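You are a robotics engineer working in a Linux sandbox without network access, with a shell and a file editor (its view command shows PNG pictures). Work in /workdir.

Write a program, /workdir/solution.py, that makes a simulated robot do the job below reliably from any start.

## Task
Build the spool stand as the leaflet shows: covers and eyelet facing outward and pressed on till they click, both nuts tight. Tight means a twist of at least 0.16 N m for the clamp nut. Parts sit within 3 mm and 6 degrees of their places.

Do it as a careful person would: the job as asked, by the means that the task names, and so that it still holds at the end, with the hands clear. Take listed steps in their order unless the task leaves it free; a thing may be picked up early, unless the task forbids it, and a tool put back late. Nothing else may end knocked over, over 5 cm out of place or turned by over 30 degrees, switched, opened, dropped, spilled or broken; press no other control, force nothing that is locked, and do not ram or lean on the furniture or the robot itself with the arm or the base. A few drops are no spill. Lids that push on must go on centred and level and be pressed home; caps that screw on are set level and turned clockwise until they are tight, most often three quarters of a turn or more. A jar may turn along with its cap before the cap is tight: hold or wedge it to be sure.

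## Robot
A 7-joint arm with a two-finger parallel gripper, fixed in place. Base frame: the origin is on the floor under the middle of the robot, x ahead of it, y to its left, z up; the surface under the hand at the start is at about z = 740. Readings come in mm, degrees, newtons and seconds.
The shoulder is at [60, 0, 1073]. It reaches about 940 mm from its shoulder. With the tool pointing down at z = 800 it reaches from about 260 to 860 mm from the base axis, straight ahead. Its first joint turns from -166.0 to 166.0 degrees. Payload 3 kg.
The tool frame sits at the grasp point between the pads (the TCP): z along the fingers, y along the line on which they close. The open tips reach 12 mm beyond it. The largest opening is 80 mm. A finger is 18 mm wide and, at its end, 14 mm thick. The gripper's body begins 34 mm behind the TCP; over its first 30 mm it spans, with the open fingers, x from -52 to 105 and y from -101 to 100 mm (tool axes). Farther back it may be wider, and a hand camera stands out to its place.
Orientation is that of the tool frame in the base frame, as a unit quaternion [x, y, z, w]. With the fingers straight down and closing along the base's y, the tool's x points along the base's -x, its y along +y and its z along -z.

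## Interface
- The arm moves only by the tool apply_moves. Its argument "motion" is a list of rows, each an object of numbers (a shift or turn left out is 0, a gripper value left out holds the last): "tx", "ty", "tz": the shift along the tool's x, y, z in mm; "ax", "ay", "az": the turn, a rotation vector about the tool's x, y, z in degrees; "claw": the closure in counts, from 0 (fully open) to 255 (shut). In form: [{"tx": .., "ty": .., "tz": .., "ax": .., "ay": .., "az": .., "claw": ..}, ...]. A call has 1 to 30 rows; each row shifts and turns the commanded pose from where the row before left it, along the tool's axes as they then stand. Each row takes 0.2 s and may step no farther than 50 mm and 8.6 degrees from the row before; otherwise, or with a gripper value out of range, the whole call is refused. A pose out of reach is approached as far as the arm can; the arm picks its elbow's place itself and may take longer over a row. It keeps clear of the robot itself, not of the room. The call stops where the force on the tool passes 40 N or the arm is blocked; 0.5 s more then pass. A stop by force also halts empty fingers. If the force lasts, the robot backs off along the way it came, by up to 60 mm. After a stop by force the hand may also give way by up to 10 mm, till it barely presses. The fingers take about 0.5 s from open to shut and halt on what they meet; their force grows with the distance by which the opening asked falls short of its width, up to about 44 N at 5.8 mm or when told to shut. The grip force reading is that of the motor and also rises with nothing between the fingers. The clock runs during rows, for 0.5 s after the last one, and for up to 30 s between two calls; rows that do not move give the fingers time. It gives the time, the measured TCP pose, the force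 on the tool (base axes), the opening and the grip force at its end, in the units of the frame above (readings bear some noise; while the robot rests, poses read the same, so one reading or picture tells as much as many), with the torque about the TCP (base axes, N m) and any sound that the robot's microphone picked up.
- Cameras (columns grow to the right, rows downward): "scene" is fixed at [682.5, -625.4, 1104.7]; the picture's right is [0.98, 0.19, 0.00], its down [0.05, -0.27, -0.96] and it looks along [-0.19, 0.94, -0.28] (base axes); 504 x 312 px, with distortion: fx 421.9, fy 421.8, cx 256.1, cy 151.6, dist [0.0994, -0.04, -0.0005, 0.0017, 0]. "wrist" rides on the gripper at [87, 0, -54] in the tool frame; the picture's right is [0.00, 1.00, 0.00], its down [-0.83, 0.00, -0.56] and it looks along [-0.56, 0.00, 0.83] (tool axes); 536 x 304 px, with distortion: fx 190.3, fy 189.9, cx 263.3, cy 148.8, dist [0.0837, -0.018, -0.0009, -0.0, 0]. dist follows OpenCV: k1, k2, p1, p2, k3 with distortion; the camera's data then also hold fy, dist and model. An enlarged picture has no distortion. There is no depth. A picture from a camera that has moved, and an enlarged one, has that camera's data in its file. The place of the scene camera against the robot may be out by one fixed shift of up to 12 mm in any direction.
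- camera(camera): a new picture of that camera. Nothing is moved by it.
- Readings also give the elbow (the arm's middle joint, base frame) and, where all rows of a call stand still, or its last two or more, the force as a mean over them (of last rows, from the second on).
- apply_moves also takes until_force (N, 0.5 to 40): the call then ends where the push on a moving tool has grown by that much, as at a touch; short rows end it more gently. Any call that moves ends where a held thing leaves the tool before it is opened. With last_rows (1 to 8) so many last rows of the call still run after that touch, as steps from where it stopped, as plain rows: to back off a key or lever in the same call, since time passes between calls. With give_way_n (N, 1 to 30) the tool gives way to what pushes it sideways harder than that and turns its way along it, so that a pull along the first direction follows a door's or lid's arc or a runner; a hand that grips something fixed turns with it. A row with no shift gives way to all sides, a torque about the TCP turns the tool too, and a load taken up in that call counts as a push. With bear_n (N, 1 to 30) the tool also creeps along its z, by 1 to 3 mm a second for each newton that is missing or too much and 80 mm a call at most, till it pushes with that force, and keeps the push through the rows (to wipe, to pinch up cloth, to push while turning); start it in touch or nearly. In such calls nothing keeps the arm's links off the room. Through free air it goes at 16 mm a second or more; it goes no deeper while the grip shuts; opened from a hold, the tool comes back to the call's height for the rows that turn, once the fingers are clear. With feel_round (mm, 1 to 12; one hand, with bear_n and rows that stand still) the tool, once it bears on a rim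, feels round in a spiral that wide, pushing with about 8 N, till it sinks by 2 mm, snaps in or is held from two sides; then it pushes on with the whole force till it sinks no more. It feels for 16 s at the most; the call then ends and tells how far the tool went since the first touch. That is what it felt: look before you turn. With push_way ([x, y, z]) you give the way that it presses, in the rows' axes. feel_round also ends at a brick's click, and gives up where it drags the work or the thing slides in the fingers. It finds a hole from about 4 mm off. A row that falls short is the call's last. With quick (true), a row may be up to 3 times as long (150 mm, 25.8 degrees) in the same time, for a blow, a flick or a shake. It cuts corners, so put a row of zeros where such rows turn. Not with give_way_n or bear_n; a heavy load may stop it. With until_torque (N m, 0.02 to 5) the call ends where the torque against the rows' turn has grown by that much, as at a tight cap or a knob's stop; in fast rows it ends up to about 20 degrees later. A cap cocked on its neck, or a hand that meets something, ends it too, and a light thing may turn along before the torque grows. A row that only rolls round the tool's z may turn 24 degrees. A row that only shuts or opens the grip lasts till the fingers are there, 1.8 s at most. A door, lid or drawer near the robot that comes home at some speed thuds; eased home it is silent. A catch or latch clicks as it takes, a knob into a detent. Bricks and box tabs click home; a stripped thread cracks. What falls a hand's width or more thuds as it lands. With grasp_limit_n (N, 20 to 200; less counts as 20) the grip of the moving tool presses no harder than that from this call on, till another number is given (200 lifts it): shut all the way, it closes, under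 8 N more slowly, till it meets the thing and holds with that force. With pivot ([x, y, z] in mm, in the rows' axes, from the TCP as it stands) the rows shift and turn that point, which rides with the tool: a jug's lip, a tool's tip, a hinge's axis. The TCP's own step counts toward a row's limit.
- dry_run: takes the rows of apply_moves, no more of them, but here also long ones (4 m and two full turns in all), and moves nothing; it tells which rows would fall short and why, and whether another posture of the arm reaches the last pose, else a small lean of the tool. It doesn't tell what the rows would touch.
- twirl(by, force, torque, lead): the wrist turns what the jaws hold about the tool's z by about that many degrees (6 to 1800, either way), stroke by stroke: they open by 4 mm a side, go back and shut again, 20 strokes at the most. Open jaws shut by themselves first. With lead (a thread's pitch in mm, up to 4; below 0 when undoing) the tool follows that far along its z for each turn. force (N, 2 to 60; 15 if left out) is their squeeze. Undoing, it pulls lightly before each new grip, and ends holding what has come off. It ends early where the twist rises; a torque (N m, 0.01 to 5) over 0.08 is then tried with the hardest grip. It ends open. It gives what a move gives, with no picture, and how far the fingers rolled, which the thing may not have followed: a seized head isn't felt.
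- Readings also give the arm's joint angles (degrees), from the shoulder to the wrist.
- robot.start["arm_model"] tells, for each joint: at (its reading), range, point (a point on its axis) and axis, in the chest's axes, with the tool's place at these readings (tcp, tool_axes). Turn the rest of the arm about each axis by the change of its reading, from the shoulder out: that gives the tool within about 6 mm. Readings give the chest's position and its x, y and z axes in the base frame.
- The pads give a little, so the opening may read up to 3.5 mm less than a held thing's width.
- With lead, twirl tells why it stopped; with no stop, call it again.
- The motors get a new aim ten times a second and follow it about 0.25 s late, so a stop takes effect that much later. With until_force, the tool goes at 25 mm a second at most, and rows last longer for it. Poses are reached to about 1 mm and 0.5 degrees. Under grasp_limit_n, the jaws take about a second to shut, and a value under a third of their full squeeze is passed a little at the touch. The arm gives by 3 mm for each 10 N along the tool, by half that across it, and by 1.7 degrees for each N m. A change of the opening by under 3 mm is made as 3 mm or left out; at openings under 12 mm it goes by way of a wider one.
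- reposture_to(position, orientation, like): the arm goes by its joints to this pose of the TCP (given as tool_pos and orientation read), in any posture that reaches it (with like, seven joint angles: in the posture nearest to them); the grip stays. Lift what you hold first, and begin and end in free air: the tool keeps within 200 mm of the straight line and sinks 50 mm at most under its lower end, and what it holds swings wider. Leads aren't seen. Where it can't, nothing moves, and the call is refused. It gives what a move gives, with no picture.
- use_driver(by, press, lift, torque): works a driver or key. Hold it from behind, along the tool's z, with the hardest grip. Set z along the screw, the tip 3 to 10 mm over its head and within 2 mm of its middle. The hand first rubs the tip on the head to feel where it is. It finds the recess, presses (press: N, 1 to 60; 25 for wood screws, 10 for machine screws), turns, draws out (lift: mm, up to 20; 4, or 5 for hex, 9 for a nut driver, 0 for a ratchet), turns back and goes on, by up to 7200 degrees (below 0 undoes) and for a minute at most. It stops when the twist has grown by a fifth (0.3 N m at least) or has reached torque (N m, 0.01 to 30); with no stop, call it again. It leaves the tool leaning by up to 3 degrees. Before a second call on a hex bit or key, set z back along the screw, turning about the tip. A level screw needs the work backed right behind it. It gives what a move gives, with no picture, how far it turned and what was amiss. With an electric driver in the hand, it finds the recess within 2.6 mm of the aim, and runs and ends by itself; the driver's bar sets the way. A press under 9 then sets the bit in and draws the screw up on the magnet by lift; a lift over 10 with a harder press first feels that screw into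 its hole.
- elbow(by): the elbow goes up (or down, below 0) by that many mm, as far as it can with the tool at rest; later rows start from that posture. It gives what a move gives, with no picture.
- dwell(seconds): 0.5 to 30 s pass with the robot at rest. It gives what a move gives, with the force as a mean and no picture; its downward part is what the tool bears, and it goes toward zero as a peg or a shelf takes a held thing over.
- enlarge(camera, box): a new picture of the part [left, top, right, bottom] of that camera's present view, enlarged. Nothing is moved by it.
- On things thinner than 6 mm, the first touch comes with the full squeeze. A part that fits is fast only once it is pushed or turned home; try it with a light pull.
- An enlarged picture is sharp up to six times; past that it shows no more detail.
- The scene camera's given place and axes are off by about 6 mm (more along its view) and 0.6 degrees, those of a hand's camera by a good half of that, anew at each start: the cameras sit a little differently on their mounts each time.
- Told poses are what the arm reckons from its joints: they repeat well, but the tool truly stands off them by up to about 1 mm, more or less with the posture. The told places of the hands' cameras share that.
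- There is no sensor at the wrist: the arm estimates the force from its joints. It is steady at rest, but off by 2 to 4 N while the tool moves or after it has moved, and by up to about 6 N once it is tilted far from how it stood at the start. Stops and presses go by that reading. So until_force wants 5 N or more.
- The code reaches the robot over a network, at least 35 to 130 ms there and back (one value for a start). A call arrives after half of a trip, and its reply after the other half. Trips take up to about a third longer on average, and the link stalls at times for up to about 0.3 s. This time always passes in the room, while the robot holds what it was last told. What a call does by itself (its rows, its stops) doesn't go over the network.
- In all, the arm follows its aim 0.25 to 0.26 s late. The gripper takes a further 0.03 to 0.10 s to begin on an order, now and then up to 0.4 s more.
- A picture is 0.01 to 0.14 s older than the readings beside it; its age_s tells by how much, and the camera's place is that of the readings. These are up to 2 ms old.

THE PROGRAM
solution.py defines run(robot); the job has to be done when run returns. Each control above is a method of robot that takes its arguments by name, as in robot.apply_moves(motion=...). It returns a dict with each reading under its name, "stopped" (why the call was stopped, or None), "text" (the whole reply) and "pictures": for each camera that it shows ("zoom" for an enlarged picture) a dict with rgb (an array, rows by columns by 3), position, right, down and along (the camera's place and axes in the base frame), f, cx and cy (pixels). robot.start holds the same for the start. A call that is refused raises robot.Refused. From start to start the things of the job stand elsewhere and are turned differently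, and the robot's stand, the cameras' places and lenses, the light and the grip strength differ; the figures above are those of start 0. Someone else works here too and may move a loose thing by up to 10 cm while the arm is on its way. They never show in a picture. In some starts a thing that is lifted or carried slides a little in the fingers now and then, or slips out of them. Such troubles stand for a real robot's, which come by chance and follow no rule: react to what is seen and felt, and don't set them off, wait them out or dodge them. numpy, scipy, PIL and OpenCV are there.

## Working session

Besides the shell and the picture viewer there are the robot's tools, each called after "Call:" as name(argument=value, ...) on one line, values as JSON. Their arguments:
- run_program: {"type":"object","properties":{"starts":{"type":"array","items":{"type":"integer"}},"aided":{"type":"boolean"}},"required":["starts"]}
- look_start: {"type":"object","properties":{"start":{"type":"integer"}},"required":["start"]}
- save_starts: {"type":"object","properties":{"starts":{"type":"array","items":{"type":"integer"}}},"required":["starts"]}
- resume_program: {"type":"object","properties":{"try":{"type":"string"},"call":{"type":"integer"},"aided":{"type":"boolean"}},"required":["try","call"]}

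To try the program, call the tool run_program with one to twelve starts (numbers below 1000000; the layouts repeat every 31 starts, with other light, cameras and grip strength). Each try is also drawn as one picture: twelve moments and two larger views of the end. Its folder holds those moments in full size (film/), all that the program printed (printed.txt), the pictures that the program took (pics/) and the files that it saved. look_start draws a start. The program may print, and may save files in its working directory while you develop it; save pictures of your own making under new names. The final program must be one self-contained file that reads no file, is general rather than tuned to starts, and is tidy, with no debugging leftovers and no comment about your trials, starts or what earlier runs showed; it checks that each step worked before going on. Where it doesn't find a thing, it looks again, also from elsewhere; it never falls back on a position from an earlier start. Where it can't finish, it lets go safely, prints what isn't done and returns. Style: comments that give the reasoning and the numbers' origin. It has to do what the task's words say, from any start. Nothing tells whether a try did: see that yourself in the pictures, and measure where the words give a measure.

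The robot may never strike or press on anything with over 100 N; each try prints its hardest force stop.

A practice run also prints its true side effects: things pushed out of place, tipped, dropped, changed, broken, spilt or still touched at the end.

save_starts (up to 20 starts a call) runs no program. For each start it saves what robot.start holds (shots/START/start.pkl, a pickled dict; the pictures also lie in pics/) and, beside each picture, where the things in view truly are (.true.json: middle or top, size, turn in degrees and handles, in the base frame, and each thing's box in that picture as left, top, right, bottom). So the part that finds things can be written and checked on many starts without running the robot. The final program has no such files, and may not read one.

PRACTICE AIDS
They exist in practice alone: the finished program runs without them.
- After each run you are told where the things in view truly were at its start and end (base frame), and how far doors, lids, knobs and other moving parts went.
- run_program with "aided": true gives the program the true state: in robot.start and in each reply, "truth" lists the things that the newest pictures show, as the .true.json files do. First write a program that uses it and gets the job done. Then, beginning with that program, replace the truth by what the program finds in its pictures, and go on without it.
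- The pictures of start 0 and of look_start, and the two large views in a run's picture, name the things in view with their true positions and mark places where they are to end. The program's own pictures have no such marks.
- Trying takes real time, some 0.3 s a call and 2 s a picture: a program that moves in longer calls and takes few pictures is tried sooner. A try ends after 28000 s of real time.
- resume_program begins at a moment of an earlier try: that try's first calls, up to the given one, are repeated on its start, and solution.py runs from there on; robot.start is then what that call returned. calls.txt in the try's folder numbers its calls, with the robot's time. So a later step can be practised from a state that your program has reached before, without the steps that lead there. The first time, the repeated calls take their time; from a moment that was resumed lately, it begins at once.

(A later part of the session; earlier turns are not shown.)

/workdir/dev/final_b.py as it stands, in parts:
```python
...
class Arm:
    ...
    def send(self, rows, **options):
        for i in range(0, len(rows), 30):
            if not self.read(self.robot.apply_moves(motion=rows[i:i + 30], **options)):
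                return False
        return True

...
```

```bash
cd /workdir/dev; cat j_job.py
```

```text
from i_hand import *  # build:drop


# ---------------------------------------------------------------- the leaflet's steps

PLAY = 2.5    # degrees by which a rail or the guide can tip either way in its socket


class Seat:
    """A place in the stand.

    host: the seat of the part that carries it, or None on the base. local: the part's pose there.
    way, depth: the direction in the part's frame along which it goes in, and how far.
    short: how far before the seat it halts under a light push. finish: what then makes it fast.
    """

    def __init__(self, kind, host, local, way, depth, short=0.0, finish=None):
        self.kind = next(k for k in KINDS if k.name == kind)
        self.host, self.local, self.way, self.depth = host, local, way, depth
        self.short, self.finish = short, finish
        self.part, self.done, self.misses = None, False, 0


class Builder(Hand):
    def __init__(self, robot):
        super().__init__(robot)
        sides = (1, -1)
        rails = [Seat("rail", None, pose(axes(y=Z, z=s * X), (s * 21.4, 0, PLATE)), -Y, 12)
                 for s in sides]
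        # The pads are wider than a bearing and meet the rail just before it does.
        bearings = [Seat("bearing", rail, pose(p=(s * PIN_X, PIN_Y, 5.15)), -Z, 12.85, 1.5)
                    for rail in rails for s in sides]
        # A cover is squeezed near its middle, where the rail is thick enough to back it.
        press_cover = functools.partial(self.squeeze, point=(15, 27, 9.3), thick=18.5)
        covers = [Seat("cover", rail, pose(p=(0, 12.4, 13.25)), -Z, 4.75, 1.5, press_cover)
                  for rail in rails]
        bar = Seat("bar", None, pose(p=SHOULDER * Z), -Z, STUD_TOP - SHOULDER)
        # The thread takes when a nut is 6 mm above the bar.
        nuts = [Seat("nut", None, pose(p=(s * POST_X, 0, SHOULDER + 8)), -Z, 12, 6, self.tighten)
                for s in sides]
        guide = Seat("guide", None, pose(axes(y=Z, z=-Y), (0, SOCKET_Y + 5, PLATE)), -Y, 12)
        press_eyelet = functools.partial(self.squeeze, point=(0, 48, 9.2), thick=19)
        eyelet = Seat("eyelet", guide, pose(p=(0, 45, 2.9)), -Z, 7.1, 1.5, press_eyelet)
        self.seats = rails + bearings + covers + [bar] + nuts + [guide, eyelet]
        self.leeway = 40    # mm that the base may be slid, well within the 5 cm that the task allows
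        # A picture on which a fit breaks down is a setback like any other.
        self.troubles = Setback, robot.Refused, cv2.error, ValueError, IndexError

    def build(self):
        """Fills the seats in the leaflet's order, going back to any that a part has left."""
        setbacks = collections.Counter()
        while seat := next((s for s in self.seats if not s.done), None):
            step = seat if self.surveyed else "survey"
            try:
                if step is seat:
                    MARK(self, seat)  # build:dev
                    self.fill(seat)
                else:
                    self.survey()
            except self.troubles as trouble:
                print(f"Setback at {self.arm.reply['t']:.0f} s, with the {seat.kind.name} next: {trouble}")
                LOG('SETBACK', repr(__import__('sys').exc_info()[1]) if isinstance(__import__('sys').exc_info()[1], Setback) else 'BUG ' + __import__('traceback').format_exc()[-900:])  # build:dev
                setbacks[step] += 1
                if setbacks[step] == (10 if step is seat else 3):
                    raise
                with contextlib.suppress(*self.troubles):
                    self.recover()

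    def withdraw(self):
        """Sets down whatever is still held, and lifts the hand clear."""
        def set_down():
            if self.held:
                self.put_away()

        def last_resort():
            if self.held:
                self.arm.nudge((TABLE - self.arm.place[2]) * Z, step=5, until_force=6)
                self.let_go()

        def lift():
            self.arm.nudge(max(0, TABLE + 160 - self.arm.place[2]) * Z, step=20)

        self.bumped = False
        for step in (self.recover, set_down, self.get_out, last_resort, lift):
            with contextlib.suppress(*self.troubles):
                step()

    def fill(self, seat):
        if not self.held and not any(s.part for s in self.seats):
            self.draw_base_near()
        if seat.part is None and not self.has_fallen_in(seat):
            if seat.kind.name == "cover" and not self.held:
                self.check_bearings(seat)
            self.insert(seat)
        if seat.finish:
            seat.finish(seat)
        self.confirm([seat])
        seat.done = True

    def has_fallen_in(self, seat):
        """Whether a part that was lost right over its seat has dropped into it."""
        kind, home = seat.kind, shifted(self.home(seat), seat.short * Z)
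        middle, lost = apply(home, kind.shape.middle), self.last_seen.get(kind)
        if seat.host or self.held or lost is None or np.linalg.norm((lost - middle)[:2]) > 10:
            return False
        self.look_down_on(middle, 170)
        view = self.close_up(apply(home, kind.shape.hull), 10)
        T, quality = fit(kind.shape, home, [view], (1, 1, 1, 1, 1, 1), (2, 1.5, 1, 0.7, 0.5), self.screens())
        LOG('  fallen in?', round(quality, 2), (T[:3, 3] - home[:3, 3]).round(1))  # build:dev
        if quality < 0.7 or np.linalg.norm(apply(T, kind.shape.middle) - middle) > 2:
            return False
        seat.part = Part(kind, T)
        seat.part.seat = inverse(self.base) @ T
        self.parts.append(seat.part)
        del self.last_seen[kind]
        return True

    def check_bearings(self, seat):
        """Once a cover has clicked on there is no getting at them. A fallen one may hide them."""
        if seat.kind in self.last_seen:
            self.search(seat.kind)
        if any(map(self.on_stand, self.loose(seat.kind))):
            self.fetch(seat.kind, self.home(seat)[None])
        self.confirm([s for s in self.seats if s.host is seat.host and s.done])

    def draw_base_near(self):
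        """Slides the base by its near post, if the arm could hardly reach over the far one."""
        arm = self.arm
        posts = np.array([self.base @ pose(DOWN, (s * POST_X, 0, 26)) for s in (1, -1)])
        spare = arm.reach.posture(posts)[0]
        if spare.min() > 25 or self.leeway < 5:
            return
        way = level(arm.reach.shoulder - posts[spare.argmin(), :3, 3])
        tools = np.array([posts[spare.argmax()] @ pose(turn(Z, a)) for a in (0, 180)])
        hold = inverse(self.base) @ tools[self.planner().hand_cost(tools).argmin()]
        self.travel(shifted(self.base @ hold, 55 * Z), 24)
        self.locate_base(self.base[:3, 3])
        self.approach(self.base @ hold, -Z, (24, 0))
        arm.jaws(0)
        before = arm.place
        # It slides at about 8 N.
        arm.nudge(way * min(self.leeway, 38 - spare.min()), step=4, until_force=25)
        self.leeway -= np.linalg.norm(arm.place - before)
        self.place_base(shifted(self.base, (arm.place - before) * (1, 1, 0)))
        arm.jaws(24)
        self.way_out = [arm.place + 50 * Z]
        self.get_out()
        self.find_base_again()

    # ---- where things belong

    def home(self, seat, lean=0.0):
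        """The part's pose in its seat, with the rail or guide that carries it leaning inward."""
        return (self.leaning(seat.host, lean) if seat.host else self.base) @ seat.local

    def leaning(self, seat, lean):
        """A rail or guide tipped inward in its socket, about the middle of its foot."""
        T = seat.part.pose
        return turned(T, turn(-T[:3, 0], lean - np.degrees(np.arcsin(T[2, 2]))), apply(T, 5 * Y))

    def locate_host(self, seat):
        """Looks at the base, and at the rail or guide, which have play in their sockets."""
        view = self.locate_base(self.home(seat)[:3, 3])
        if seat.host:
            part = seat.host.part
            T, quality = best_fit(part.shape, [self.leaning(seat.host, a) for a in (-PLAY, 0, PLAY)],
                                  [view], (0.4, 0.15, 0.7, 1.5, 0.5, 0.3), (1.5, 1, 0.7, 0.5),
                                  self.screens(part), part.pose[:3, :3])
            LOG('  host', round(quality, 2), (apply(inverse(part.pose) @ T, seat.local[:3, 3]) - seat.local[:3, 3]).round(2), rotation_vector((inverse(self.home(seat.host)) @ T)[:3, :3]).round(1))  # build:dev
            SHOW('host', view, [(part.shape, T), (BASE, self.base)], self.screens(part))  # build:dev
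            KEEP('host', view, kind=part.kind.name, T=T, base=self.base, tool=self.arm.pose, opening=self.arm.opening)  # build:dev
            if quality < 0.3:
                seat.host.done = False
                raise Setback(f"the {part.kind.name} isn't in its place")
            part.pose, part.seat = T, inverse(self.base) @ T
        return view

    def confirm(self, seats):
        """Looks whether these parts, all on one side, are in their seats; in doubt, from elsewhere."""
        if self.held:
            self.put_away()
        middle = np.mean([apply(self.home(s), s.kind.shape.middle) for s in seats], axis=0)
        # An end of the bar or a nut shows from any side, the others best from outside.
        faced = seats[0].kind.built_up is Y
        out = self.home(seats[0])[:3, 2] if faced else -middle
        asides = np.arange(-80, 81, 20) if faced else np.arange(-180, 180, 20)
        tools = np.array([pose(upright(heading(-out) + a), (*middle[:2], TABLE + 100)) for a in asides])
        cost = (self.planner().hand_cost(tools) + faced * (asides / 50) ** 2
                + [swing(T, self.arm.pose) / 200 for T in tools])
        for _ in range(2):
            self.travel(tools[cost.argmin()], 80)
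            cost += 20 * (abs(wrap(asides - asides[cost.argmin()])) < 40)
            self.locate_host(seats[0])
            # A bearing that is still on its pin gets pushed home by the cover.
            astray = {seat: off for seat in seats
                      if (off := self.sight(seat)) > (7 if seat.kind.name == "bearing" else 2.5)}
            if not (seats := list(astray)):
                return
        for seat, off in astray.items():
            seat.done = False
            if np.isinf(off) or not seat.finish:
                self.vacate(seat)
        raise Setback(f"the {seats[0].kind.name} isn't in its seat")

    def sight(self, seat):
        """How far a part is seen to be from its seat; infinite if it isn't seen at all."""
        part, shape = seat.part, seat.kind.shape
        home = seat.host.part.pose @ seat.local if seat.host else self.home(seat)
        way = home[:3, :3] @ seat.way
        view = self.close_up(apply(home, shape.hull), 10)
        fits = [fit(shape, shifted(home, -out * way), [view], (0.5, 0.5, 0.5, 1.5, 1, 1),
                    (1.5, 1, 0.7, 0.5), self.screens(part), home[:3, :3])
                for out in np.arange(0, seat.depth, 2)]
        offs = [np.linalg.norm(apply(T, shape.middle) - apply(home, shape.middle)) for T, _ in fits]
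        # The arm has felt it go in, so a place farther out has to fit clearly better.
        best = np.argmax([quality - 0.12 * (off > 2.5) for (_, quality), off in zip(fits, offs)])
        T, quality = fits[best]
        LOG('  confirm', seat.kind.name, round(quality, 2), (apply(inverse(home) @ T, shape.middle) - shape.middle).round(1), rotation_vector((inverse(home) @ T)[:3, :3]).round(1))  # build:dev
        SHOW('confirm', view, [(shape, T)], self.screens(part))  # build:dev
        KEEP('confirm', view, kind=part.kind.name, T=T, home=home, tool=self.arm.pose, opening=self.arm.opening)  # build:dev
        # A rail is dark, and so are its shadows, which leaves few of its edges to be found.
        if quality < (0.3 if shape is RAIL else 0.4):
            return np.inf
        part.pose, part.seat = T, inverse(self.base) @ T
        return offs[best]

    def vacate(self, seat):
        for other in self.seats:
            if other.part and other.host is seat:
                self.vacate(other)
        self.forget(seat.part)
        seat.part, seat.done = None, False

    # ---- building in

    def insert(self, seat):
        """Fetches a part, slides it in as far as it goes under a light push, and lets go."""
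        arm, kind = self.arm, seat.kind
        spins = [pose(turn(Z, a)) for a in range(0, 360, 15 if kind.name == "nut" else 360)]
        goals = self.home(seat) @ np.array(spins)
        part = self.fetch(kind, goals)
        spin = spins[self.planner(part).hand_cost(goals @ self.grasp.tool, 2).argmin()]
        way = self.home(seat)[:3, :3] @ seat.way
        self.travel(shifted(self.home(seat) @ spin @ self.grasp.tool, 42 * Z - (seat.depth + 4) * way))
        self.inspect()
        if not self.grasp.final:
            raise Setback(f"the {kind.name} has slid in the fingers")
        self.locate_host(seat)
        # A rail tips a little before its socket holds it, so its parts come at that lean.
        home = self.home(seat, 0 if kind.name == "eyelet" else PLAY)
        tool, way = home @ spin @ self.grasp.tool, home[:3, :3] @ seat.way
        self.approach(shifted(tool, -(seat.depth + 4) * way), -Z, (12, 3, 0))
        arm.settle(shifted(tool, -(seat.depth + 3) * way), 0.4)
        self.way_out.insert(0, arm.place)
        LOG('  before', ((arm.place - tool[:3, 3]) @ tool[:3, :3]).round(2), rotation_vector(arm.pose[:3, :3] @ tool[:3, :3].T).round(2), arm.joints)  # build:dev
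        enter = self.plug_in if kind.name == "eyelet" else self.slide_on if seat.host else self.lower_in
        if not enter(seat, tool, way):
            seat.misses += 1
            # A second miss suggests that the part doesn't lie in the fingers as it seems to.
            self.grasp.known = seat.misses % 2 == 1
            raise Setback(f"the {kind.name} didn't go in")
        self.let_go()
        seat.part = part
        part.pose = shifted(self.home(seat), -seat.short * way)
        part.seat = inverse(self.base) @ part.pose

    def lower_in(self, seat, tool, way):
        """Lowers the held part into a socket or over a stud; whether it got there."""
        left = self.creep(shifted(tool, 3 * way), way, 4, slack=3 + seat.short + 2) - 3
        LOG('  left', round(left, 2), round(self.push, 1))  # build:dev
        self.ease(way)
        return left < seat.short + 2.5

    def slide_on(self, seat, tool, way):
        """Slides the held part onto a rail; whether it got there.

        The rail leans away under the lightest push. It is let back upright before the fingers
        open, or it would spring back and throw the part off.
        """
        arm, height = self.arm, self.held.middle[2] - TABLE - PLATE - 5
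        across = np.cross(way, Z)
        for aside in (0 * Z, -Z, Z, across, -across):
            aim = shifted(tool, 0.9 * aside)
            if aside.any():
                self.line_up(seat, aim, way)
            left = self.creep(shifted(aim, 1.5 * way), way, 3.5) - 1.5
            # What the tool has gone beyond the part's halt, the rail has leaned.
            felt = PLAY + np.degrees((seat.short - left) / height)
            seen, gap = self.gap(seat)
            LOG('  left', round(left, 2), round(self.push, 1), 'felt', round(felt, 1), 'seen', round(seen, 1), 'gap', round(gap, 1))  # build:dev
            # A bearing that is more than half on stays there, and the cover takes it home.
            if gap < (4.5 if seat.kind.name == "bearing" else seat.short + 1.7):
                back = height * np.radians(np.clip(max(felt, seen) - 1, 0, 9))
                arm.settle(shifted(arm.pose, -back * way), 0.4)
                self.carry()
                LOG('  eased', np.round(self.gap(seat), 1), self.arm.force)  # build:dev
                return True
        return False

    def plug_in(self, seat, tool, way):
        """Slides the held eyelet into the guide as far as its catch; whether it got there.

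        It fits so closely that the guide keeps whatever lean the eyelet has, and would throw it
        out on springing back. So it goes in level, and is let go with the guide drawn upright.
        """
        arm, height = self.arm, self.held.middle[2] - TABLE - PLATE - 5
        across = np.cross(way, Z)
        # Too high it merely lifts the guide a little, too low it jams, so the aim errs upward.
        for aside in (0 * Z, Z, -Z, across, -across):
            aim = shifted(tool, 0.6 * Z + 0.8 * aside)
            self.line_up(seat, aim, way)
            left = self.creep(shifted(aim, (height * np.radians(PLAY) - 0.3) * way), way, 3)
            LOG('  left', round(left, 2), round(self.push, 1), aside.round(1))  # build:dev
            if left < seat.short:
                arm.settle(shifted(aim, -(seat.short + 0.2) * way - Z), 0.3)
                self.carry()
                # Squashed pads would flick it as they part, so the grip is slackened first.
                arm.send([{"claw": 255}] + [{"tz": 0}] * 4, grasp_limit_n=20)
                arm.send([{"claw": arm.counts(arm.opening + 3.2)}] + [{"tz": 0}] * 3)
                return True
        return False

    def line_up(self, seat, aim, way):
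        """Draws the held part straight back out, and sets it before aim."""
        start = shifted(aim, -(seat.depth + 2) * way)
        self.arm.nudge((start[:3, 3] - self.arm.place) @ way * way, step=2)
        self.arm.settle(start, 0.4)

    def gap(self, seat):
        """How far the rail leans inward, and how far the held part is from home on it."""
        host = seat.host.part
        view = self.close_up(np.vstack([apply(p.pose, p.shape.hull) for p in (host, self.held)]))
        starts = [self.leaning(seat.host, a) for a in range(-2, 15, 2)]
        T = best_fit(host.shape, starts, [view], (0.3, 0.15, 0.4, 1.2, 0.7, 0.3), (1, 0.7, 0.5),
                     self.screens(host), host.pose[:3, :3])[0]
        SHOW('gap', view, [(host.shape, T), (self.held.shape, self.held.pose)], self.screens(host))  # build:dev
        middle = apply(inverse(T @ seat.local), self.held.middle) - seat.kind.shape.middle
        return np.degrees(np.arcsin(T[2, 2])), middle[2]

    def squeeze(self, seat, point, thick):
        """Presses a push fit home between the jaws: the stand is too light to push against.

        point: the TCP in the frame of the rail or guide. thick: the two together, once home.
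        """
        def tools():
            T = seat.host.part.pose
            # Where the leaflet is near, the hand has to lean away from it a little.
            return np.array([pose(turn(T[:3, 0], -lean) @ axes(y=s * level(T[:3, 2]), z=-Z), apply(T, point))
                             for lean in (0, 5, 10) for s in (1, -1)])

        arm = self.arm
        cost = self.planner().hand_cost(tools(), 1) + np.repeat((0, 5, 10), 2)
        if np.isinf(cost).all():
            raise Setback(f"no room to press the {seat.kind.name} on")
        self.travel(shifted(tools()[cost.argmin()], 50 * Z), thick + 16)
        self.locate_host(seat)
        self.approach(tools()[cost.argmin()], -Z, (10, 0))
        clicks = arm.clicks
        for opening in (thick + 7, thick + 3.5, thick, 0):
            squeezed = arm.jaws(opening)
            LOG('  squeeze', opening, arm.opening, arm.reply['grasp_force'], arm.force, arm.clicks)  # build:dev
        for opening in (thick + 4, thick + 12):
            arm.jaws(opening)
        self.get_out()
        if squeezed < thick - 3:
            self.vacate(seat)
            raise Setback(f"the {seat.kind.name} has fallen off")
        # With no click, it must have clicked already: the catch holds it 1.4 mm farther out.
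        if arm.clicks == clicks and squeezed > thick + 0.6:
            raise Setback(f"the {seat.kind.name} didn't click")

    def tighten(self, seat):
        """Screws a nut down till the twist has thrice risen to 0.2 N m, a quarter over what is asked.

        The reading is rough, so a last stroke follows in which the pads slip on the knurl under
        the hardest grip. That takes 0.2 to 0.3 N m, too little to harm the thread.
        """
        arm = self.arm
        # The tips stay 5 mm over the bar, and so clear the cover's slope as they come round.
        place = self.home(seat)[:3, 3] + (TIP + 5) * Z
        tools = np.array([pose(upright(-yaw), place) for yaw in range(0, 360, 5)])
        tools = tools[np.argsort(arm.reach.posture(tools)[3])]
        free = ndimage.label(self.planner(seat.part).hand_cost(tools) < 14)[0]
        arc = tools[free == np.bincount(free, minlength=2)[1:].argmax() + 1][1:-1]
        # A twirl may swing either way from where it begins, so that is the middle of the free arc.
        stroke = min(5 * (len(arc) // 2), 150)
        if stroke < 30:
            raise Setback("no room to turn the nut")
        self.travel(shifted(arc[len(arc) // 2], 25 * Z), 30)
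        self.locate_base(place)
        start = pose(arc[len(arc) // 2][:3, :3], self.home(seat)[:3, 3] + (TIP + 5) * Z)
        self.approach(start, -Z, (8, 0))
        stops = 0
        # The nut needs five and a half turns; after nine, only slipping pads can be the reason.
        for _ in range(9 * 360 // stroke):
            arm.settle(start, 0.5)
            if not 19 < arm.jaws(0) < 26:
                arm.jaws(32)
                self.vacate(seat)
                raise Setback("the nut isn't on its stud")
            # Its own sideways pull has centred the fingers on the nut.
            start[:2, 3] += 0.5 * (arm.place - start[:3, 3])[:2]
            if stops == 3:
                break
            arm.read(self.robot.twirl(by=stroke, force=15, torque=0.2, lead=1))
            stops += "twist" in str(arm.reply["stopped"])
            LOG('  twirl', stroke, arm.reply.get('fingers rolled'), arm.reply.get('strokes'), stops, arm.opening, arm.force, arm.place, arm.joints)  # build:dev
            arm.jaws(31)
            self.move(arm.sweep(arm.pose, start))
        arm.jaws(0)
        arm.send([{"az": 6.0}] * (min(stroke, 60) // 6) + [{"tz": 0}] * 2)
        LOG('  slip', arm.torque, arm.reply['grasp_force'])  # build:dev
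        arm.jaws(31)
        self.get_out()
```

```bash
cd /workdir/dev; cat g_plan.py; cat e5.py x0.py; cat build.py; awk '$2>255 && $2<800' ../runs/047_start26/calls.txt | tr '\n' ';' | sed 's/apply_moves/mv/g; s/enlarge/E/g; s/ s / /g'
```

```text
from d_arm import *  # build:drop
from f_kinds import *  # build:drop
from z_dev import LOG  # build:drop


# ---------------------------------------------------------------- room to move, and regrasps

class Heights:
    """The height of everything on the table, in cells of 2 mm."""

    CORNER = np.array([-200, -800])

    def __init__(self, z=None):
        self.z = np.full((750, 1000), TABLE, np.float32) if z is None else z.copy()

    def cells(self, points):
        index = ((points[..., :2] - self.CORNER) / 2 + 0.5).astype(int)
        return np.clip(index[..., 0], 0, 749), np.clip(index[..., 1], 0, 999)

    def at(self, points):
        return self.z[self.cells(points)]

    def add(self, shape, T):
        for corners in shape.corners:
            corners = apply(T, corners)
            (i0, i1), (j0, j1) = self.cells(np.array([corners.min(0), corners.max(0)]))
            xy = np.moveaxis(np.mgrid[i0:i1 + 1, j0:j1 + 1], 0, 2) * 2 + self.CORNER
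            rim, faces = ConvexHull(corners[:, :2]).equations, ConvexHull(corners).equations
            faces = faces[faces[:, 2] > 0.2]
            top = (-(xy @ faces[:, :2].T + faces[:, 3]) / faces[:, 2]).min(2)
            top = np.where((xy @ rim[:, :2].T + rim[:, 2]).max(2) < 0.8, top, 0)
            patch = self.z[i0:i1 + 1, j0:j1 + 1]
            patch[:] = np.maximum(patch, np.minimum(top, corners[:, 2].max()))

    def widened(self, cells):
        disc = cv2.getStructuringElement(cv2.MORPH_ELLIPSE, (2 * cells + 1,) * 2)
        return Heights(cv2.dilate(self.z, disc))

    def gaps(self, poses, points):
        """For each pose, the least height of its points over what lies under them."""
        least = [np.zeros(0)]
        for i in range(0, len(poses), 200):
            some = poses[i:i + 200]
            placed = points @ some[:, :3, :3].transpose(0, 2, 1) + some[:, None, :3, 3]
            least.append((placed[..., 2] - self.at(placed)).min(1))
        return np.concatenate(least)


def stand_off(tool):
    """Where the tool waits over a grasp: far enough back to look and to turn."""
    return shifted(tool, -18 * tool[..., :3, 2] + 27 * Z)


class Planner:
    """Finds the cheapest chain of picks and set-downs that ends with a part built in.

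    The hand is too bulky to turn a part through a right angle at one lean, so such a part is
    picked up leaning one way, stood up leaning the other way, and taken anew from above.
    """

    def __init__(self, reach, heights, rests, boards):
        self.reach, self.heights, self.boards = reach, heights, boards
        cluttered = Heights(np.maximum(heights.z, rests.z))
        # The tips may come within 2 mm of things, the hand's body within 6 mm. When a part is
        # taken from its rest, they have to reach in where that rest may be.
        self.near, self.near_rests, self.wide = heights.widened(1), cluttered.widened(1), cluttered.widened(3)
        self.spots = {}

    def hand_cost(self, tools, slack=0.0):
        """Grows as the hand's body comes near things and the arm near its limits.

        It is dear to pass under 3 mm over anything, and out of the question under 1 mm less slack.
        """
        strain = np.maximum(self.reach.strain(tools), self.reach.strain(
            np.array([stand_off(T) for T in tools]).reshape(-1, 4, 4)))
        gap = np.where(strain < 1.2 + 0.03 * slack, 99.0, -99)
        if len(tools):
            lowest = np.argsort(HAND_POINTS @ tools[0, 2, :3])
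            for some in np.split(HAND_POINTS[lowest], [30]):
                ok = gap > 1 - slack
                gap[ok] = np.minimum(gap[ok], self.wide.gaps(tools[ok], some))
        cost = (3 * strain ** 2 + 60 * np.maximum(strain - 1, 0)
                + 3 * np.exp(1 - np.maximum(gap, 0) / 3) + 5 * np.maximum(3 - gap, 0))
        return np.where(gap > 1 - slack, cost, np.inf)

    def cost(self, poses, grasp, slack=0.0, risk=None):
        """The same for a grasp on a part at each of the poses, the fingers included.

        risk: what it costs to reach in where a rest may be, if that is allowed at all.
        """
        tools = poses @ grasp.tool
        cost = np.where(tools[:, 2, 2] < -0.42, grasp.weakness + 0.5 * (1 + tools[:, 2, 2]), np.inf)
        ok = np.isfinite(cost)
        cost[ok] += self.hand_cost(tools[ok], slack)
        ok = np.isfinite(cost)
        tips = fingers(round(grasp.opening)).points
        gap = self.near_rests.gaps(tools[ok], tips)
        if risk is not None:
            cost[ok] += risk * (gap < 0)
            gap = self.near.gaps(tools[ok], tips)
        cost[ok] += np.where(gap > -0.3 - 0.4 * slack,
                             np.exp(0.7 - np.maximum(gap, -1)) + 10 * np.maximum(0.7 - gap, 0), np.inf)
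        return cost

    def placements(self, kind, up):
        """Poses on free parts of the boards with the part's direction up on top, and their costs.

        Most lie near an edge, where the camera or the box behind it can hang below the board.
        """
        if (key := (kind, *up)) not in self.spots:
            rng = np.random.default_rng(0)
            places = rng.uniform(-1, 1, (9000, 2)) * (130, 150)
            for i, half in enumerate((130, 150)):
                places[i::3, i] = np.sign(places[i::3, i]) * (half - rng.uniform(8, 40, 3000))
            rests = np.array([kind.resting(up, a, BOARD_THICK * Z) for a in range(0, 360, 10)])
            poses = rests[rng.integers(0, len(rests), len(places))]
            poses[:, :2, 3] += places
            # The part may overhang, if the middle 60 % of its feet and 8 mm round them don't.
            rest = kind.resting(up, 0, np.zeros(3))
            points = apply(rest, np.vstack([kind.shape.hull, kind.shape.points[::4]]))
            feet = 0.6 * points[points[:, 2] < (1 if np.max(kind.ups @ up) > 0.999 else np.inf)]
            feet = apply(inverse(rest), box(*np.sort(feet, axis=0)[[0, -1], :2].T, (0,)))
            outermost = abs(feet @ poses[:, :2, :3].transpose(0, 2, 1) + poses[:, None, :2, 3]).max(1)
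            poses = np.vstack([board @ poses[(outermost < (122, 142)).all(1)] for board in self.boards])
            shadow = apply(inverse(rest), np.vstack([points[::4] * (0.5, 0.5, 0), points * (1, 1, 0)]))
            for some in np.split(shadow, [12]):
                poses = poses[self.wide.gaps(poses, some) > -1]
            far = np.linalg.norm(poses[:, :2, 3] - self.reach.shoulder[:2], axis=1)
            keep = np.argsort(abs(far - 560) + rng.uniform(0, 400, len(far)))[:1500]
            self.spots[key] = poses[keep], 1 + (abs(far[keep] - 560) / 250) ** 2
        return self.spots[key]

    @staticmethod
    def detour(poses, T):
        """What it costs to carry a part to the other board: that way is long, and leads over the stand."""
        return 0.035 * np.maximum(np.linalg.norm(poses[:, :3, 3] - T[:3, 3], axis=1) - 220, 0)

    def plan(self, kind, T, goals, shunned=(), held=None):
        """The pose to take the part in, the grasp, and where to set it down.

        With no place to set it down, it is to be built in. goals: the poses that count as that.
        shunned: grasps that have failed. held: the grasp, if the part is in the hand already.
        """
        grasps, twins = kind.grasps + [held] * bool(held), np.array(kind.twins(T))
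        if held:
            picks = np.array([[0 if g is held else np.inf] for g in grasps])
        else:
            raised = apply(T, kind.shape.hull)[:, 2].min() - TABLE - BOARD_THICK
            risk = 0 if 0 < kind.rest < 2 * raised else 4
            picks = np.array([self.cost(twins, g, risk=risk) + 3 * shunned.count(g) for g in grasps])
        first = picks.min(1)
        # With the camera on the inner side, the part hides the place that it goes to.
        togo = np.array([self.hand_cost(goals @ g.tool).min() + 1.0 * (g.tool[2, 0] < -0.5)
                         if g.final else np.inf for g in grasps])
        if np.isinf(togo).all():
            raise Setback(f"no room for the hand at the {kind.name}'s seat")
        onward, best, tables = [None] * len(grasps), (np.inf,), {}
        for depth in range(4):
            i = (first + togo).argmin()
            if first[i] + togo[i] + 2 * depth < best[0]:
                best = (first[i] + togo[i] + 2 * depth, twins[picks[i].argmin()], grasps[i], onward[i])
            if best[0] < 5 + 6 * depth or depth == 3 or np.isinf(first).all():
                break
            before = togo.copy()
            for k, up in enumerate(kind.ups):
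                suits = [j for j, g in enumerate(grasps) if -g.tool[:3, 2] @ up > 0.42]
                leads_on = [j for j in suits if np.isfinite(before[j])]
                if not leads_on or k > 1 and T[2, :3] @ up < 0.5:
                    continue
                poses, value = self.placements(kind, up)
                for j in suits:
                    if (k, j) not in tables:
                        tables[k, j] = self.cost(poses, grasps[j])
                value = value + np.min([tables[k, j] + before[j] for j in leads_on], axis=0)
                value += self.detour(poses, T)
                for j in suits:
                    total = tables[k, j] + value
                    if len(total) and total.min() < togo[j]:
                        togo[j], onward[j] = total.min(), poses[total.argmin()]
        LOG(' cost', round(best[0], 1))  # build:dev
        if len(best) > 1:
            return best[1:]
        if held:
            return T, held, self.any_spot(kind, held, T)
        # No chain is seen to the end, so any pick will do that gets the part into the open.
        proper = [(twins[picks[i].argmin()], grasps[i]) for i in np.argsort(first)[:6] if first[i] < np.inf]
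        for P, grasp in itertools.chain(proper, self.rescues(kind, T, shunned)):
            with contextlib.suppress(Setback):
                return P, grasp, self.any_spot(kind, grasp, P)
        raise Setback(f"no way to take the {kind.name}")

    def rescues(self, kind, T, shunned):
        """For a part that has fallen awkwardly: any grasps that there is room for, the best first.

        It may turn as the fingers close, so how it is then held isn't known.
        """
        found = list(self.scoops(kind, T))
        for P in kind.twins(T)[::3 if kind.round and abs(T[2, 2]) > 0.7 else 1]:
            for width, gap, tools, weakness in kind.all_holds:
                cost = weakness + self.cost(P @ tools, Grasp(np.eye(4), width, gap), risk=4)
                found += [(cost[i], Grasp(inverse(T) @ P @ tools[i], width, gap))
                          for i in np.argsort(cost)[:30]]
        found = [(cost + sum(3 * np.exp(-swing(g.tool, grasp.tool) / 30) for g in shunned), grasp)
                 for cost, grasp in found if cost < np.inf]
        LOG(' rescues', len(found), sorted(round(f[0], 1) for f in found)[:3])  # build:dev
        grasps = (g for _, g in sorted(found, key=lambda f: f[0]) if not self.catches_more(T, g))
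        for grasp in itertools.islice(grasps, 6):
            grasp.known = False
            yield T, grasp

    def catches_more(self, T, grasp):
        """Whether something else, such as a post of the base, would be between the fingers."""
        between = box((-PAD, 0, PAD), np.linspace(-0.5, 0.5, 15) * grasp.width, (TIP - 3,))
        return self.heights.gaps((T @ grasp.tool)[None], between)[0] < -3

    def scoops(self, kind, T):
        """Grasps on whatever of a part the fingers get round, with their costs."""
        points, middle = apply(T, kind.shape.points), apply(T, kind.shape.middle)
        for yaw, lean, aside, rise in itertools.product(
                range(0, 360, 12), (0, -25, 25, -50, 50), (0, -4, 4, -7, 7), (1.5, 4)):
            R = upright(yaw) @ turn(Y, lean)
            tool = pose(R, middle - 6 * R[:, 2] + aside * level(R[:, 0]))
            tool[2, 3] = points[:, 2].min() + rise - (Grip.PAD @ R[2, ::2]).min()
            x, y, z = apply(inverse(tool), points).T
            y = y[(abs(x) < PAD + 2) & (z < TIP + 1)]
            if len(y) > 20 and np.ptp(y) < 70 and z.min() > -31:
                tool = shifted(tool, R[:, 1] * (y.min() + y.max()) / 2)
                grasp = Grasp(inverse(T) @ tool, np.ptp(y), 3, 4 + 0.15 * abs(aside) + 0.4 * rise)
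                yield self.cost(T[None], grasp, risk=4)[0], grasp

    def any_spot(self, kind, held, T):
        """The easiest way to set a held part down.

        If need be it ends a few mm short of the board, or as askew as it is at T.
        """
        suited = [up for up in kind.ups if -held.tool[:3, 2] @ up > 0.42]
        for ups, lift in itertools.product(filter(None, (suited, [T[2, :3]])), (0, 2, 4, 7, 11)):
            poses, value = map(np.concatenate, zip(*(self.placements(kind, up) for up in ups)))
            poses[:, 2, 3] += lift
            cost = self.cost(poses, held) + value + self.detour(poses, T)
            if np.isfinite(cost).any():
                return poses[cost.argmin()]
        raise Setback(f"no place to set the {kind.name} down")
def run(robot):
    import traceback
    robot,c=restore(robot)
    try:
        c.build()
        c.withdraw()
        LOG('DONE',round(time.time()-_T[1])); print('done')
    except Enough: pass
    except Exception as e:
        LOG(traceback.format_exc()[-700:]); print('failed',repr(e),[s.done for s in c.seats].index(False))
def restore(robot):
    robot=Counting(robot); KIND={k.name:k for k in KINDS}
    if not STATE:
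        start={k:v for k,v in robot.start.items() if k not in ('pictures','truth')}
        start['pictures']={'wrist':{**robot.start['pictures']['wrist'],'rgb':robot.start['pictures']['wrist']['rgb']*0}}
        _START[0]=start
        return robot,Builder(robot)
    S=pickle.loads(zlib.decompress(base64.b64decode(STATE))); start=_START[0]=S['start']; _T[2]=S['call']
    robot.start={**start,**{k:v for k,v in robot.start.items() if k!='pictures'}}
    c=Builder(robot)
    for n in 'mount grey boards base leaflet camera lens frame'.split(): setattr(c,n,S[n])
    c.fixed=Heights(S['fixed'].astype(np.float32)); c.rests=Heights(S['rests'].astype(np.float32))
    for n,T,seat in S['parts']:
        c.parts.append(Part(KIND[n],T)); c.parts[-1].seat=seat
    if 'built' in S: S['seats']=[(i,True) for i in S['built'].values()]
    for s,(i,done) in zip(c.seats,S['seats']): s.part,s.done=None if i is None else c.parts[i],done
    c.last_seen={KIND[k]:v for k,v in S.get('last_seen',{}).items()}
    c.surveyed=True
    return robot,c
def truth(robot,c,name,near=70):
    r=robot.enlarge(camera='wrist',box=[130,50,400,204])
    return [(t['centre'],t['yaw'],t['tilt']) for t in r.get('truth',[]) if name in t['name'] and np.linalg.norm(np.array(t['centre'])-c.arm.place)<near]
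import sys,re
final='--final' in sys.argv
files=[a for a in sys.argv[1:] if not a.startswith('--')]
core=['a_geom.py','b_shapes.py','c_view.py','d_arm.py','e_find.py','f_kinds.py','g_plan.py','h_cell.py','i_hand.py','j_job.py']
out=[]
for f in ([] if final else ['z_dev.py'])+core+files:
    s=open('/workdir/dev/'+f).read()
    s=''.join(l for l in s.splitlines(True) if '# build:drop' not in l and not (final and '# build:dev' in l))
    out.append(s.strip('\n')+'\n')
open('/workdir/solution.py','w').write('\n\n'.join(out))
compile(open('/workdir/solution.py').read(),'s','exec')
126 255.3 mv;127 255.3 E;128 256.7 mv;129 257.6 mv;130 258.4 mv;131 259.4 mv;132 260.3 mv;133 261.3 mv;134 262.1 mv;135 263.1 mv;136 264.2 mv;137 265.2 mv;138 267.4 mv;139 268.9 mv;140 270.7 mv;141 270.8 E;142 270.9 E;143 271.0 E;144 271.1 E;145 271.1 E;146 271.3 E;147 276.3 E;148 276.7 E;149 277.0 E;150 277.3 E;151 277.6 E;152 277.9 E;153 278.2 E;154 290.1 mv;155 292.1 mv;156 292.2 E;157 298.8 mv;158 299.8 mv;159 300.8 mv;160 301.8 mv;161 302.8 mv;162 304.0 mv;163 305.2 mv;164 307.2 mv;165 307.3 E;166 307.4 E;167 307.5 E;168 307.6 E;169 307.7 E;170 308.0 E;171 308.3 E;172 308.7 E;173 309.0 E;174 321.7 mv;175 328.4 mv;176 328.4 E;177 330.6 mv;178 331.6 mv;179 332.6 mv;180 333.4 mv;181 334.5 mv;182 335.4 mv;183 336.4 mv;184 337.6 mv;185 338.6 mv;186 344.2 mv;187 344.3 E;188 347.0 mv;189 348.0 mv;190 349.3 mv;191 350.7 mv;192 352.1 mv;193 353.5 mv;194 354.4 mv;195 356.4 mv;196 358.0 mv;197 359.8 mv;198 368.0 mv;199 372.3 mv;200 372.3 E;201 373.6 mv;202 374.6 mv;203 375.6 mv;204 376.6 mv;205 377.6 mv;206 378.5 mv;207 380.0 mv;208 381.2 mv;209 382.2 mv;210 388.6 mv;211 388.7 E;212 391.3 mv;213 392.2 mv;214 393.6 mv;215 395.0 mv;216 396.4 mv;217 397.8 mv;218 398.7 mv;219 400.7 mv;220 402.1 mv;221 403.7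 mv;222 405.2 mv;223 409.0 mv;224 409.1 E;225 410.4 mv;226 411.4 mv;227 412.4 mv;228 413.1 mv;229 414.1 mv;230 415.1 mv;231 416.1 mv;232 417.2 mv;233 418.2 mv;234 420.6 mv;235 420.7 E;236 421.6 E;237 423.9 mv;238 425.1 mv;239 425.9 mv;240 426.6 mv;241 427.4 mv;242 428.2 mv;243 428.9 mv;244 429.7 mv;245 431.2 mv;246 433.4 mv;247 434.8 mv;248 436.1 mv;249 437.5 mv;250 438.9 mv;251 440.2 mv;252 441.6 mv;253 445.4 mv;254 449.2 mv;255 450.6 mv;256 451.9 mv;257 453.3 mv;258 454.7 mv;259 456.1 mv;260 457.4 mv;261 458.8 mv;262 460.2 mv;263 461.2 mv;264 463.1 mv;265 464.7 mv;266 466.3 mv;267 467.5 mv;268 471.1 mv;269 471.1 E;270 471.4 E;271 483.7 mv;272 487.9 mv;273 488.0 E;274 494.0 mv;275 495.1 mv;276 495.9 mv;277 496.8 mv;278 498.0 mv;279 499.2 mv;280 500.3 mv;281 502.3 mv;282 502.4 E;283 502.4 E;284 502.5 E;285 502.6 E;286 502.7 E;287 503.1 E;288 503.4 E;289 503.7 E;290 516.5 mv;291 518.5 mv;292 518.6 E;293 525.5 mv;294 526.5 mv;295 527.2 mv;296 528.2 mv;297 529.3 mv;298 530.5 mv;299 531.9 mv;300 533.9 mv;301 534.0 E;302 534.1 E;303 534.2 E;304 534.3 E;305 534.4 E;306 534.7 E;307 535.0 E;308 535.4 E;309 535.8 E;310 548.4 mv;311 554.4 mv;312 554.5 E;313 560.2 mv;314 561.2 mv;315 562.1 mv;316 562.9 mv;317 564.0 mv;318 565.2 mv;319 566.4 mv;320 572.4 mv;321 572.5 E;322 572.6 E;323 572.7 E;324 572.8 E;325 572.9 E;326 573.2 E;327 573.5 E;328 573.9 E;329 574.2 E;330 587.1 mv;331 593.1 mv;332 593.2 E;333 594.5 mv;334 595.5 mv;335 596.4 mv;336 597.2 mv;337 598.4 mv;338 599.6 mv;339 600.8 mv;340 606.9 mv;341 607.0 E;342 607.0 E;343 607.1 E;344 607.2 E;345 607.3 E;346 620.1 mv;347 626.1 mv;348 626.2 E;349 630.2 mv;350 631.2 mv;351 632.2 mv;352 633.0 mv;353 633.9 mv;354 634.9 mv;355 636.4 mv;356 637.5 mv;357 638.5 mv;358 644.3 mv;359 644.4 E;360 646.9 mv;361 647.8 mv;362 649.2 mv;363 650.6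 mv;364 652.0 mv;365 653.0 mv;366 654.9 mv;367 656.3 mv;368 658.1 mv;369 666.2 mv;370 670.0 mv;371 670.1 E;372 671.4 mv;373 672.4 mv;374 673.4 mv;375 674.3 mv;376 675.3 mv;377 676.3 mv;378 677.7 mv;379 678.9 mv;380 679.9 mv;381 686.5 mv;382 687.5 mv;383 687.6 E;384 690.2 mv;385 691.2 mv;386 692.6 mv;387 694.0 mv;388 695.3 mv;389 696.3 mv;390 698.3 mv;391 699.6 mv;392 701.4 mv;393 702.9 mv;394 709.6 mv;395 711.8 mv;396 711.9 E;397 713.2 mv;398 714.1 mv;399 715.1 mv;400 715.9 mv;401 716.9 mv;402 717.9 mv;403 718.8 mv;404 720.0 mv;405 721.0 mv;406 725.6 mv;407 725.7 E;408 726.5 E;409 728.9 mv;410 730.0 mv;411 730.8 mv;412 731.6 mv;413 732.3 mv;414 733.1 mv;415 733.9 mv;416 734.6 mv;417 735.4 mv;418 736.8 mv;419 738.2 mv;420 739.5 mv;421 740.9 mv;422 742.3 mv;423 743.7 mv;424 745.0 mv;425 746.4 mv;426 747.8 mv;427 749.2 mv;428 750.5 mv;429 751.9 mv;430 753.3 mv;431 754.7 mv;432 755.6 mv;433 757.6 mv;434 759.0 mv;435 760.6 mv;436 761.8 mv;437 765.4 mv;438 765.5 E;439 765.7 E;440 768.7 mv;441 768.8 E;442 768.9 E;443 768.9 E;444 769.0 E;445 769.1 E;446 776.0 mv;447 776.1 E;448 776.1 E;449 776.2 E;450 776.3 E;451 776.4 E;452 776.7 E;453 777.0 E;454 777.3 E;455 777.6 E;456 778.0 E;457 778.3 E;458 781.0 mv;459 781.1 E;460 781.2 E;461 781.3 E;462 781.4 E;463 781.5 E;464 781.7 E;465 782.1 E;466 784.6 mv;467 784.7 E;468 784.8 E;469 784.9 E;470 785.0 E;471 785.1 E;472 785.4 E;473 785.8 E;474 786.1 E;475 786.5 E;476 789.2 mv;477 789.3 E;478 789.4 E;479 789.4 E;480 789.5 E;481 789.6 E;482 789.9 E;483 790.3 E;484 790.7 E;485 793.1 mv;486 793.2 E;487 793.3 E;488 793.4 E;489 793.5 E;490 793.5 E;491 793.8 E;492 794.2 E;493 794.6 E;494 795.0 E;495 798.1 mv;496 798.2 E;497 798.3 E;498 798.4 E;499 798.5 E;500 798.6 E;501 798.9 E;502 799.2 E;
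```

```bash
cd /workdir; cat > solution.py <<'EOF'
def run(robot):
    print(robot.start.get("text"))
EOF
```

```text
(no output)
```

Call:
resume_program(try="047_start26", call=278)

```text
start 26: the program ran to its end; ended at 498 s after 0 calls; force stops 0; side effects: none; picture: runs/048_start26/film.png
truly, at the start (base frame, mm): spool stand base middle [527.0, 369.0, 767.0], turned -40.0 degrees; roller rail middle [394.0, 633.0, 757.0], turned 45.0 degrees; roller bearing middle [361.0, 436.0, 755.0], turned -41.0 degrees; roller bearing middle [320.0, 472.0, 755.0], turned -41.0 degrees; roller rail middle [834.0, 244.0, 757.0], turned -143.0 degrees; roller bearing middle [616.0, 197.0, 755.0], turned -47.0 degrees; roller bearing middle [654.0, 157.0, 755.0], turned -47.0 degrees; clamp bar middle [632.0, 89.0, 758.0], turned -47.0 degrees; filament guide middle [248.0, 453.0, 753.0], turned 49.0 degrees; rail cover middle [340.0, 548.0, 760.0], turned -41.0 degrees; clamp nut middle [292.0, 419.0, 754.0], turned -48.0 degrees; rail cover middle [729.0, 179.0, 760.0], turned -47.0 degrees; clamp nut middle [646.0, 267.0, 754.0], turned 64.0 degrees; guide eyelet middle [267.0, 388.0, 756.0], turned 104.0 degrees; stand rail board middle [327.0, 533.0, 748.0], turned -41.0 degrees; teal t-shirt middle [176.0, 779.0, 784.0], its own corners (two of the hem, then the upper outer ends) [[248.0, 719.0, 743.0], [155.0, 773.0, 742.0], [324.0, 814.0, 752.0], [183.0, 688.0, 741.0]], the middle of its top edge [121.0, 880.0, 745.0], 12% lying open
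truly, at the end (base frame, mm): spool stand base middle [527.0, 369.0, 767.0], turned -40.0 degrees; roller rail middle [551.0, 348.0, 772.0], turned 50.0 degrees; roller bearing middle [361.0, 436.0, 755.0], turned -41.0 degrees; roller bearing middle [320.0, 472.0, 755.0], turned -41.0 degrees; roller rail middle [620.0, 179.0, 757.0], turned 24.0 degrees; roller bearing middle [605.0, 190.0, 759.0], turned -31.0 degrees; roller bearing middle [654.0, 155.0, 755.0], turned -47.0 degrees; clamp bar middle [634.0, 89.0, 758.0], turned -45.0 degrees; filament guide middle [248.0, 453.0, 753.0], turned 49.0 degrees; rail cover middle [340.0, 548.0, 760.0], turned -41.0 degrees; clamp nut middle [292.0, 419.0, 754.0], turned -48.0 degrees; rail cover middle [729.0, 179.0, 760.0], turned -47.0 degrees; clamp nut middle [646.0, 266.0, 754.0], turned 64.0 degrees; guide eyelet middle [267.0, 388.0, 756.0], turned 104.0 degrees; stand clamp board middle [714.0, 165.0, 748.0], turned -47.0 degrees; spool stand leaflet middle [713.0, 592.0, 873.0], turned -45.0 degrees
t: 498.0
tool_pos: [625.4, 168.6, 781.4]
orientation: [-0.208, 0.978, 0.004, -0.002]
ft_force: [0.9, 0.0, 1.6]
wrist_torque: [-0.09, 0.24, 0.1]
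opening: 31.9
grasp_force: 0.1
joint angles: [36.3, 36.6, -18.8, 116.2, 23.0, 30.9, -23.1]
elbow: [278.0, 127.1, 1279.9]
joints allow a turn about the tool's z of: [160.0, -240.0]
chest position: [0.0, 0.0, 1073.1]
chest axes: [[1.0, 0.0, 0.0], [0.0, 1.0, 0.0], [0.0, 0.0, 1.0]]
stopped in row 2: the force on the tool changed by as much as was asked; the commanded pose now lies on the row's line, as far along as the tool got
```

```bash
cd /workdir; ls runs | tail -3
```

```text
047_start29
047_start30
048_start26
```

```bash
cd /workdir; cp dev/final_b.py solution.py; ls runs/047_start26/pics | head -30; ls runs/047_start26/film; cat runs/047_start26/pics/$(ls runs/047_start26/pics | grep json | sed -n 60p); grep -c enlarge runs/047_start26/calls.txt; awk '$2>2250 && $2<2520' runs/047_start26/calls.txt | tr '\n' ';' | sed 's/apply_moves/mv/g; s/enlarge/E/g; s/ s / /g'
```

```text
000_scene.json
000_scene.png
000_wrist.json
000_wrist.png
002_zoom.json
002_zoom.png
005_zoom.json
005_zoom.png
007_zoom.json
007_zoom.png
010_zoom.json
010_zoom.png
012_zoom.json
012_zoom.png
015_zoom.json
015_zoom.png
017_zoom.json
017_zoom.png
020_zoom.json
020_zoom.png
023_zoom.json
023_zoom.png
024_zoom.json
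024_zoom.png
025_zoom.json
025_zoom.png
026_zoom.json
026_zoom.png
027_zoom.json
027_zoom.png
00_0s.png
01_72s.png
02_155s.png
03_255s.png
04_409s.png
05_653s.png
06_998s.png
07_1232s.png
08_1522s.png
09_1874s.png
10_2306s.png
11_2704s.png
{"position": [486.5, 337.9, 1042.5], "right": [-0.6218, 0.7831, 0.0007], "down": [0.7345, 0.5828, 0.3477], "along": [0.2718, 0.2167, -0.9377], "f": 389.9, "cx": 419.8, "cy": 128.6, "age_s": 0.098}352
1425 2250.4 mv;1426 2261.3 twirl;1427 2262.1 mv;1428 2262.9 mv;1429 2263.6 mv;1430 2264.4 mv;1431 2265.4 mv;1432 2266.2 mv;1433 2269.2 mv;1434 2270.1 mv;1435 2271.9 mv;1436 2273.1 mv;1437 2274.7 mv;1438 2274.8 E;1439 2275.1 E;1440 2295.9 mv;1441 2300.3 mv;1442 2300.4 E;1443 2301.8 mv;1444 2302.8 mv;1445 2303.8 mv;1446 2304.8 mv;1447 2305.7 mv;1448 2306.7 mv;1449 2307.7 mv;1450 2308.9 mv;1451 2309.9 mv;1452 2313.5 mv;1453 2313.6 E;1454 2315.4 mv;1455 2316.3 mv;1456 2317.7 mv;1457 2319.1 mv;1458 2320.4 mv;1459 2321.4 mv;1460 2323.2 mv;1461 2324.8 mv;1462 2326.6 mv;1463 2328.9 mv;1464 2331.5 mv;1465 2331.6 E;1466 2332.9 mv;1467 2333.9 mv;1468 2334.8 mv;1469 2335.6 mv;1470 2336.6 mv;1471 2337.6 mv;1472 2338.5 mv;1473 2339.7 mv;1474 2340.7 mv;1475 2344.8 mv;1476 2344.8 E;1477 2345.6 E;1478 2347.9 mv;1479 2349.1 mv;1480 2349.8 mv;1481 2350.6 mv;1482 2351.9 mv;1483 2352.6 mv;1484 2353.4 mv;1485 2354.2 mv;1486 2355.6 mv;1487 2356.9 mv;1488 2358.3 mv;1489 2362.1 mv;1490 2365.9 mv;1491 2369.7 mv;1492 2373.4 mv;1493 2377.2 mv;1494 2378.2 mv;1495 2379.0 mv;1496 2381.3 mv;1497 2382.8 mv;1498 2382.9 E;1499 2389.2 mv;1500 2390.5 mv;1501 2391.9 mv;1502 2393.3 mv;1503 2394.7 mv;1504 2396.0 mv;1505 2397.4 mv;1506 2398.8 mv;1507 2400.2 mv;1508 2401.5 mv;1509 2402.9 mv;1510 2404.3 mv;1511 2405.6 mv;1512 2407.0 mv;1513 2408.4 mv;1514 2409.8 mv;1515 2411.2 mv;1516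 2412.5 mv;1517 2413.9 mv;1518 2415.3 mv;1519 2416.7 mv;1520 2418.0 mv;1521 2419.4 mv;1522 2420.8 mv;1523 2422.1 mv;1524 2423.5 mv;1525 2424.9 mv;1526 2426.3 mv;1527 2427.2 mv;1528 2429.2 mv;1529 2430.6 mv;1530 2432.4 mv;1531 2433.7 mv;1532 2439.1 mv;1533 2439.2 E;1534 2439.3 E;1535 2439.4 E;1536 2439.5 E;1537 2439.6 E;1538 2439.7 E;1539 2460.1 mv;1540 2463.5 mv;1541 2463.6 E;1542 2465.0 mv;1543 2465.9 mv;1544 2466.7 mv;1545 2467.7 mv;1546 2468.7 mv;1547 2469.7 mv;1548 2470.6 mv;1549 2471.8 mv;1550 2472.8 mv;1551 2476.4 mv;1552 2476.5 E;1553 2478.4 mv;1554 2479.4 mv;1555 2480.8 mv;1556 2482.2 mv;1557 2483.5 mv;1558 2484.5 mv;1559 2486.3 mv;1560 2487.9 mv;1561 2489.7 mv;1562 2491.9 mv;1563 2498.1 mv;1564 2498.2 E;1565 2499.5 mv;1566 2500.5 mv;1567 2501.2 mv;1568 2502.2 mv;1569 2503.2 mv;1570 2504.2 mv;1571 2505.1 mv;1572 2506.3 mv;1573 2507.3 mv;1574 2514.0 mv;1575 2514.1 E;1576 2514.8 E;1577 2517.2 mv;1578 2518.4 mv;1579 2519.1 mv;1580 2519.9 mv;
```

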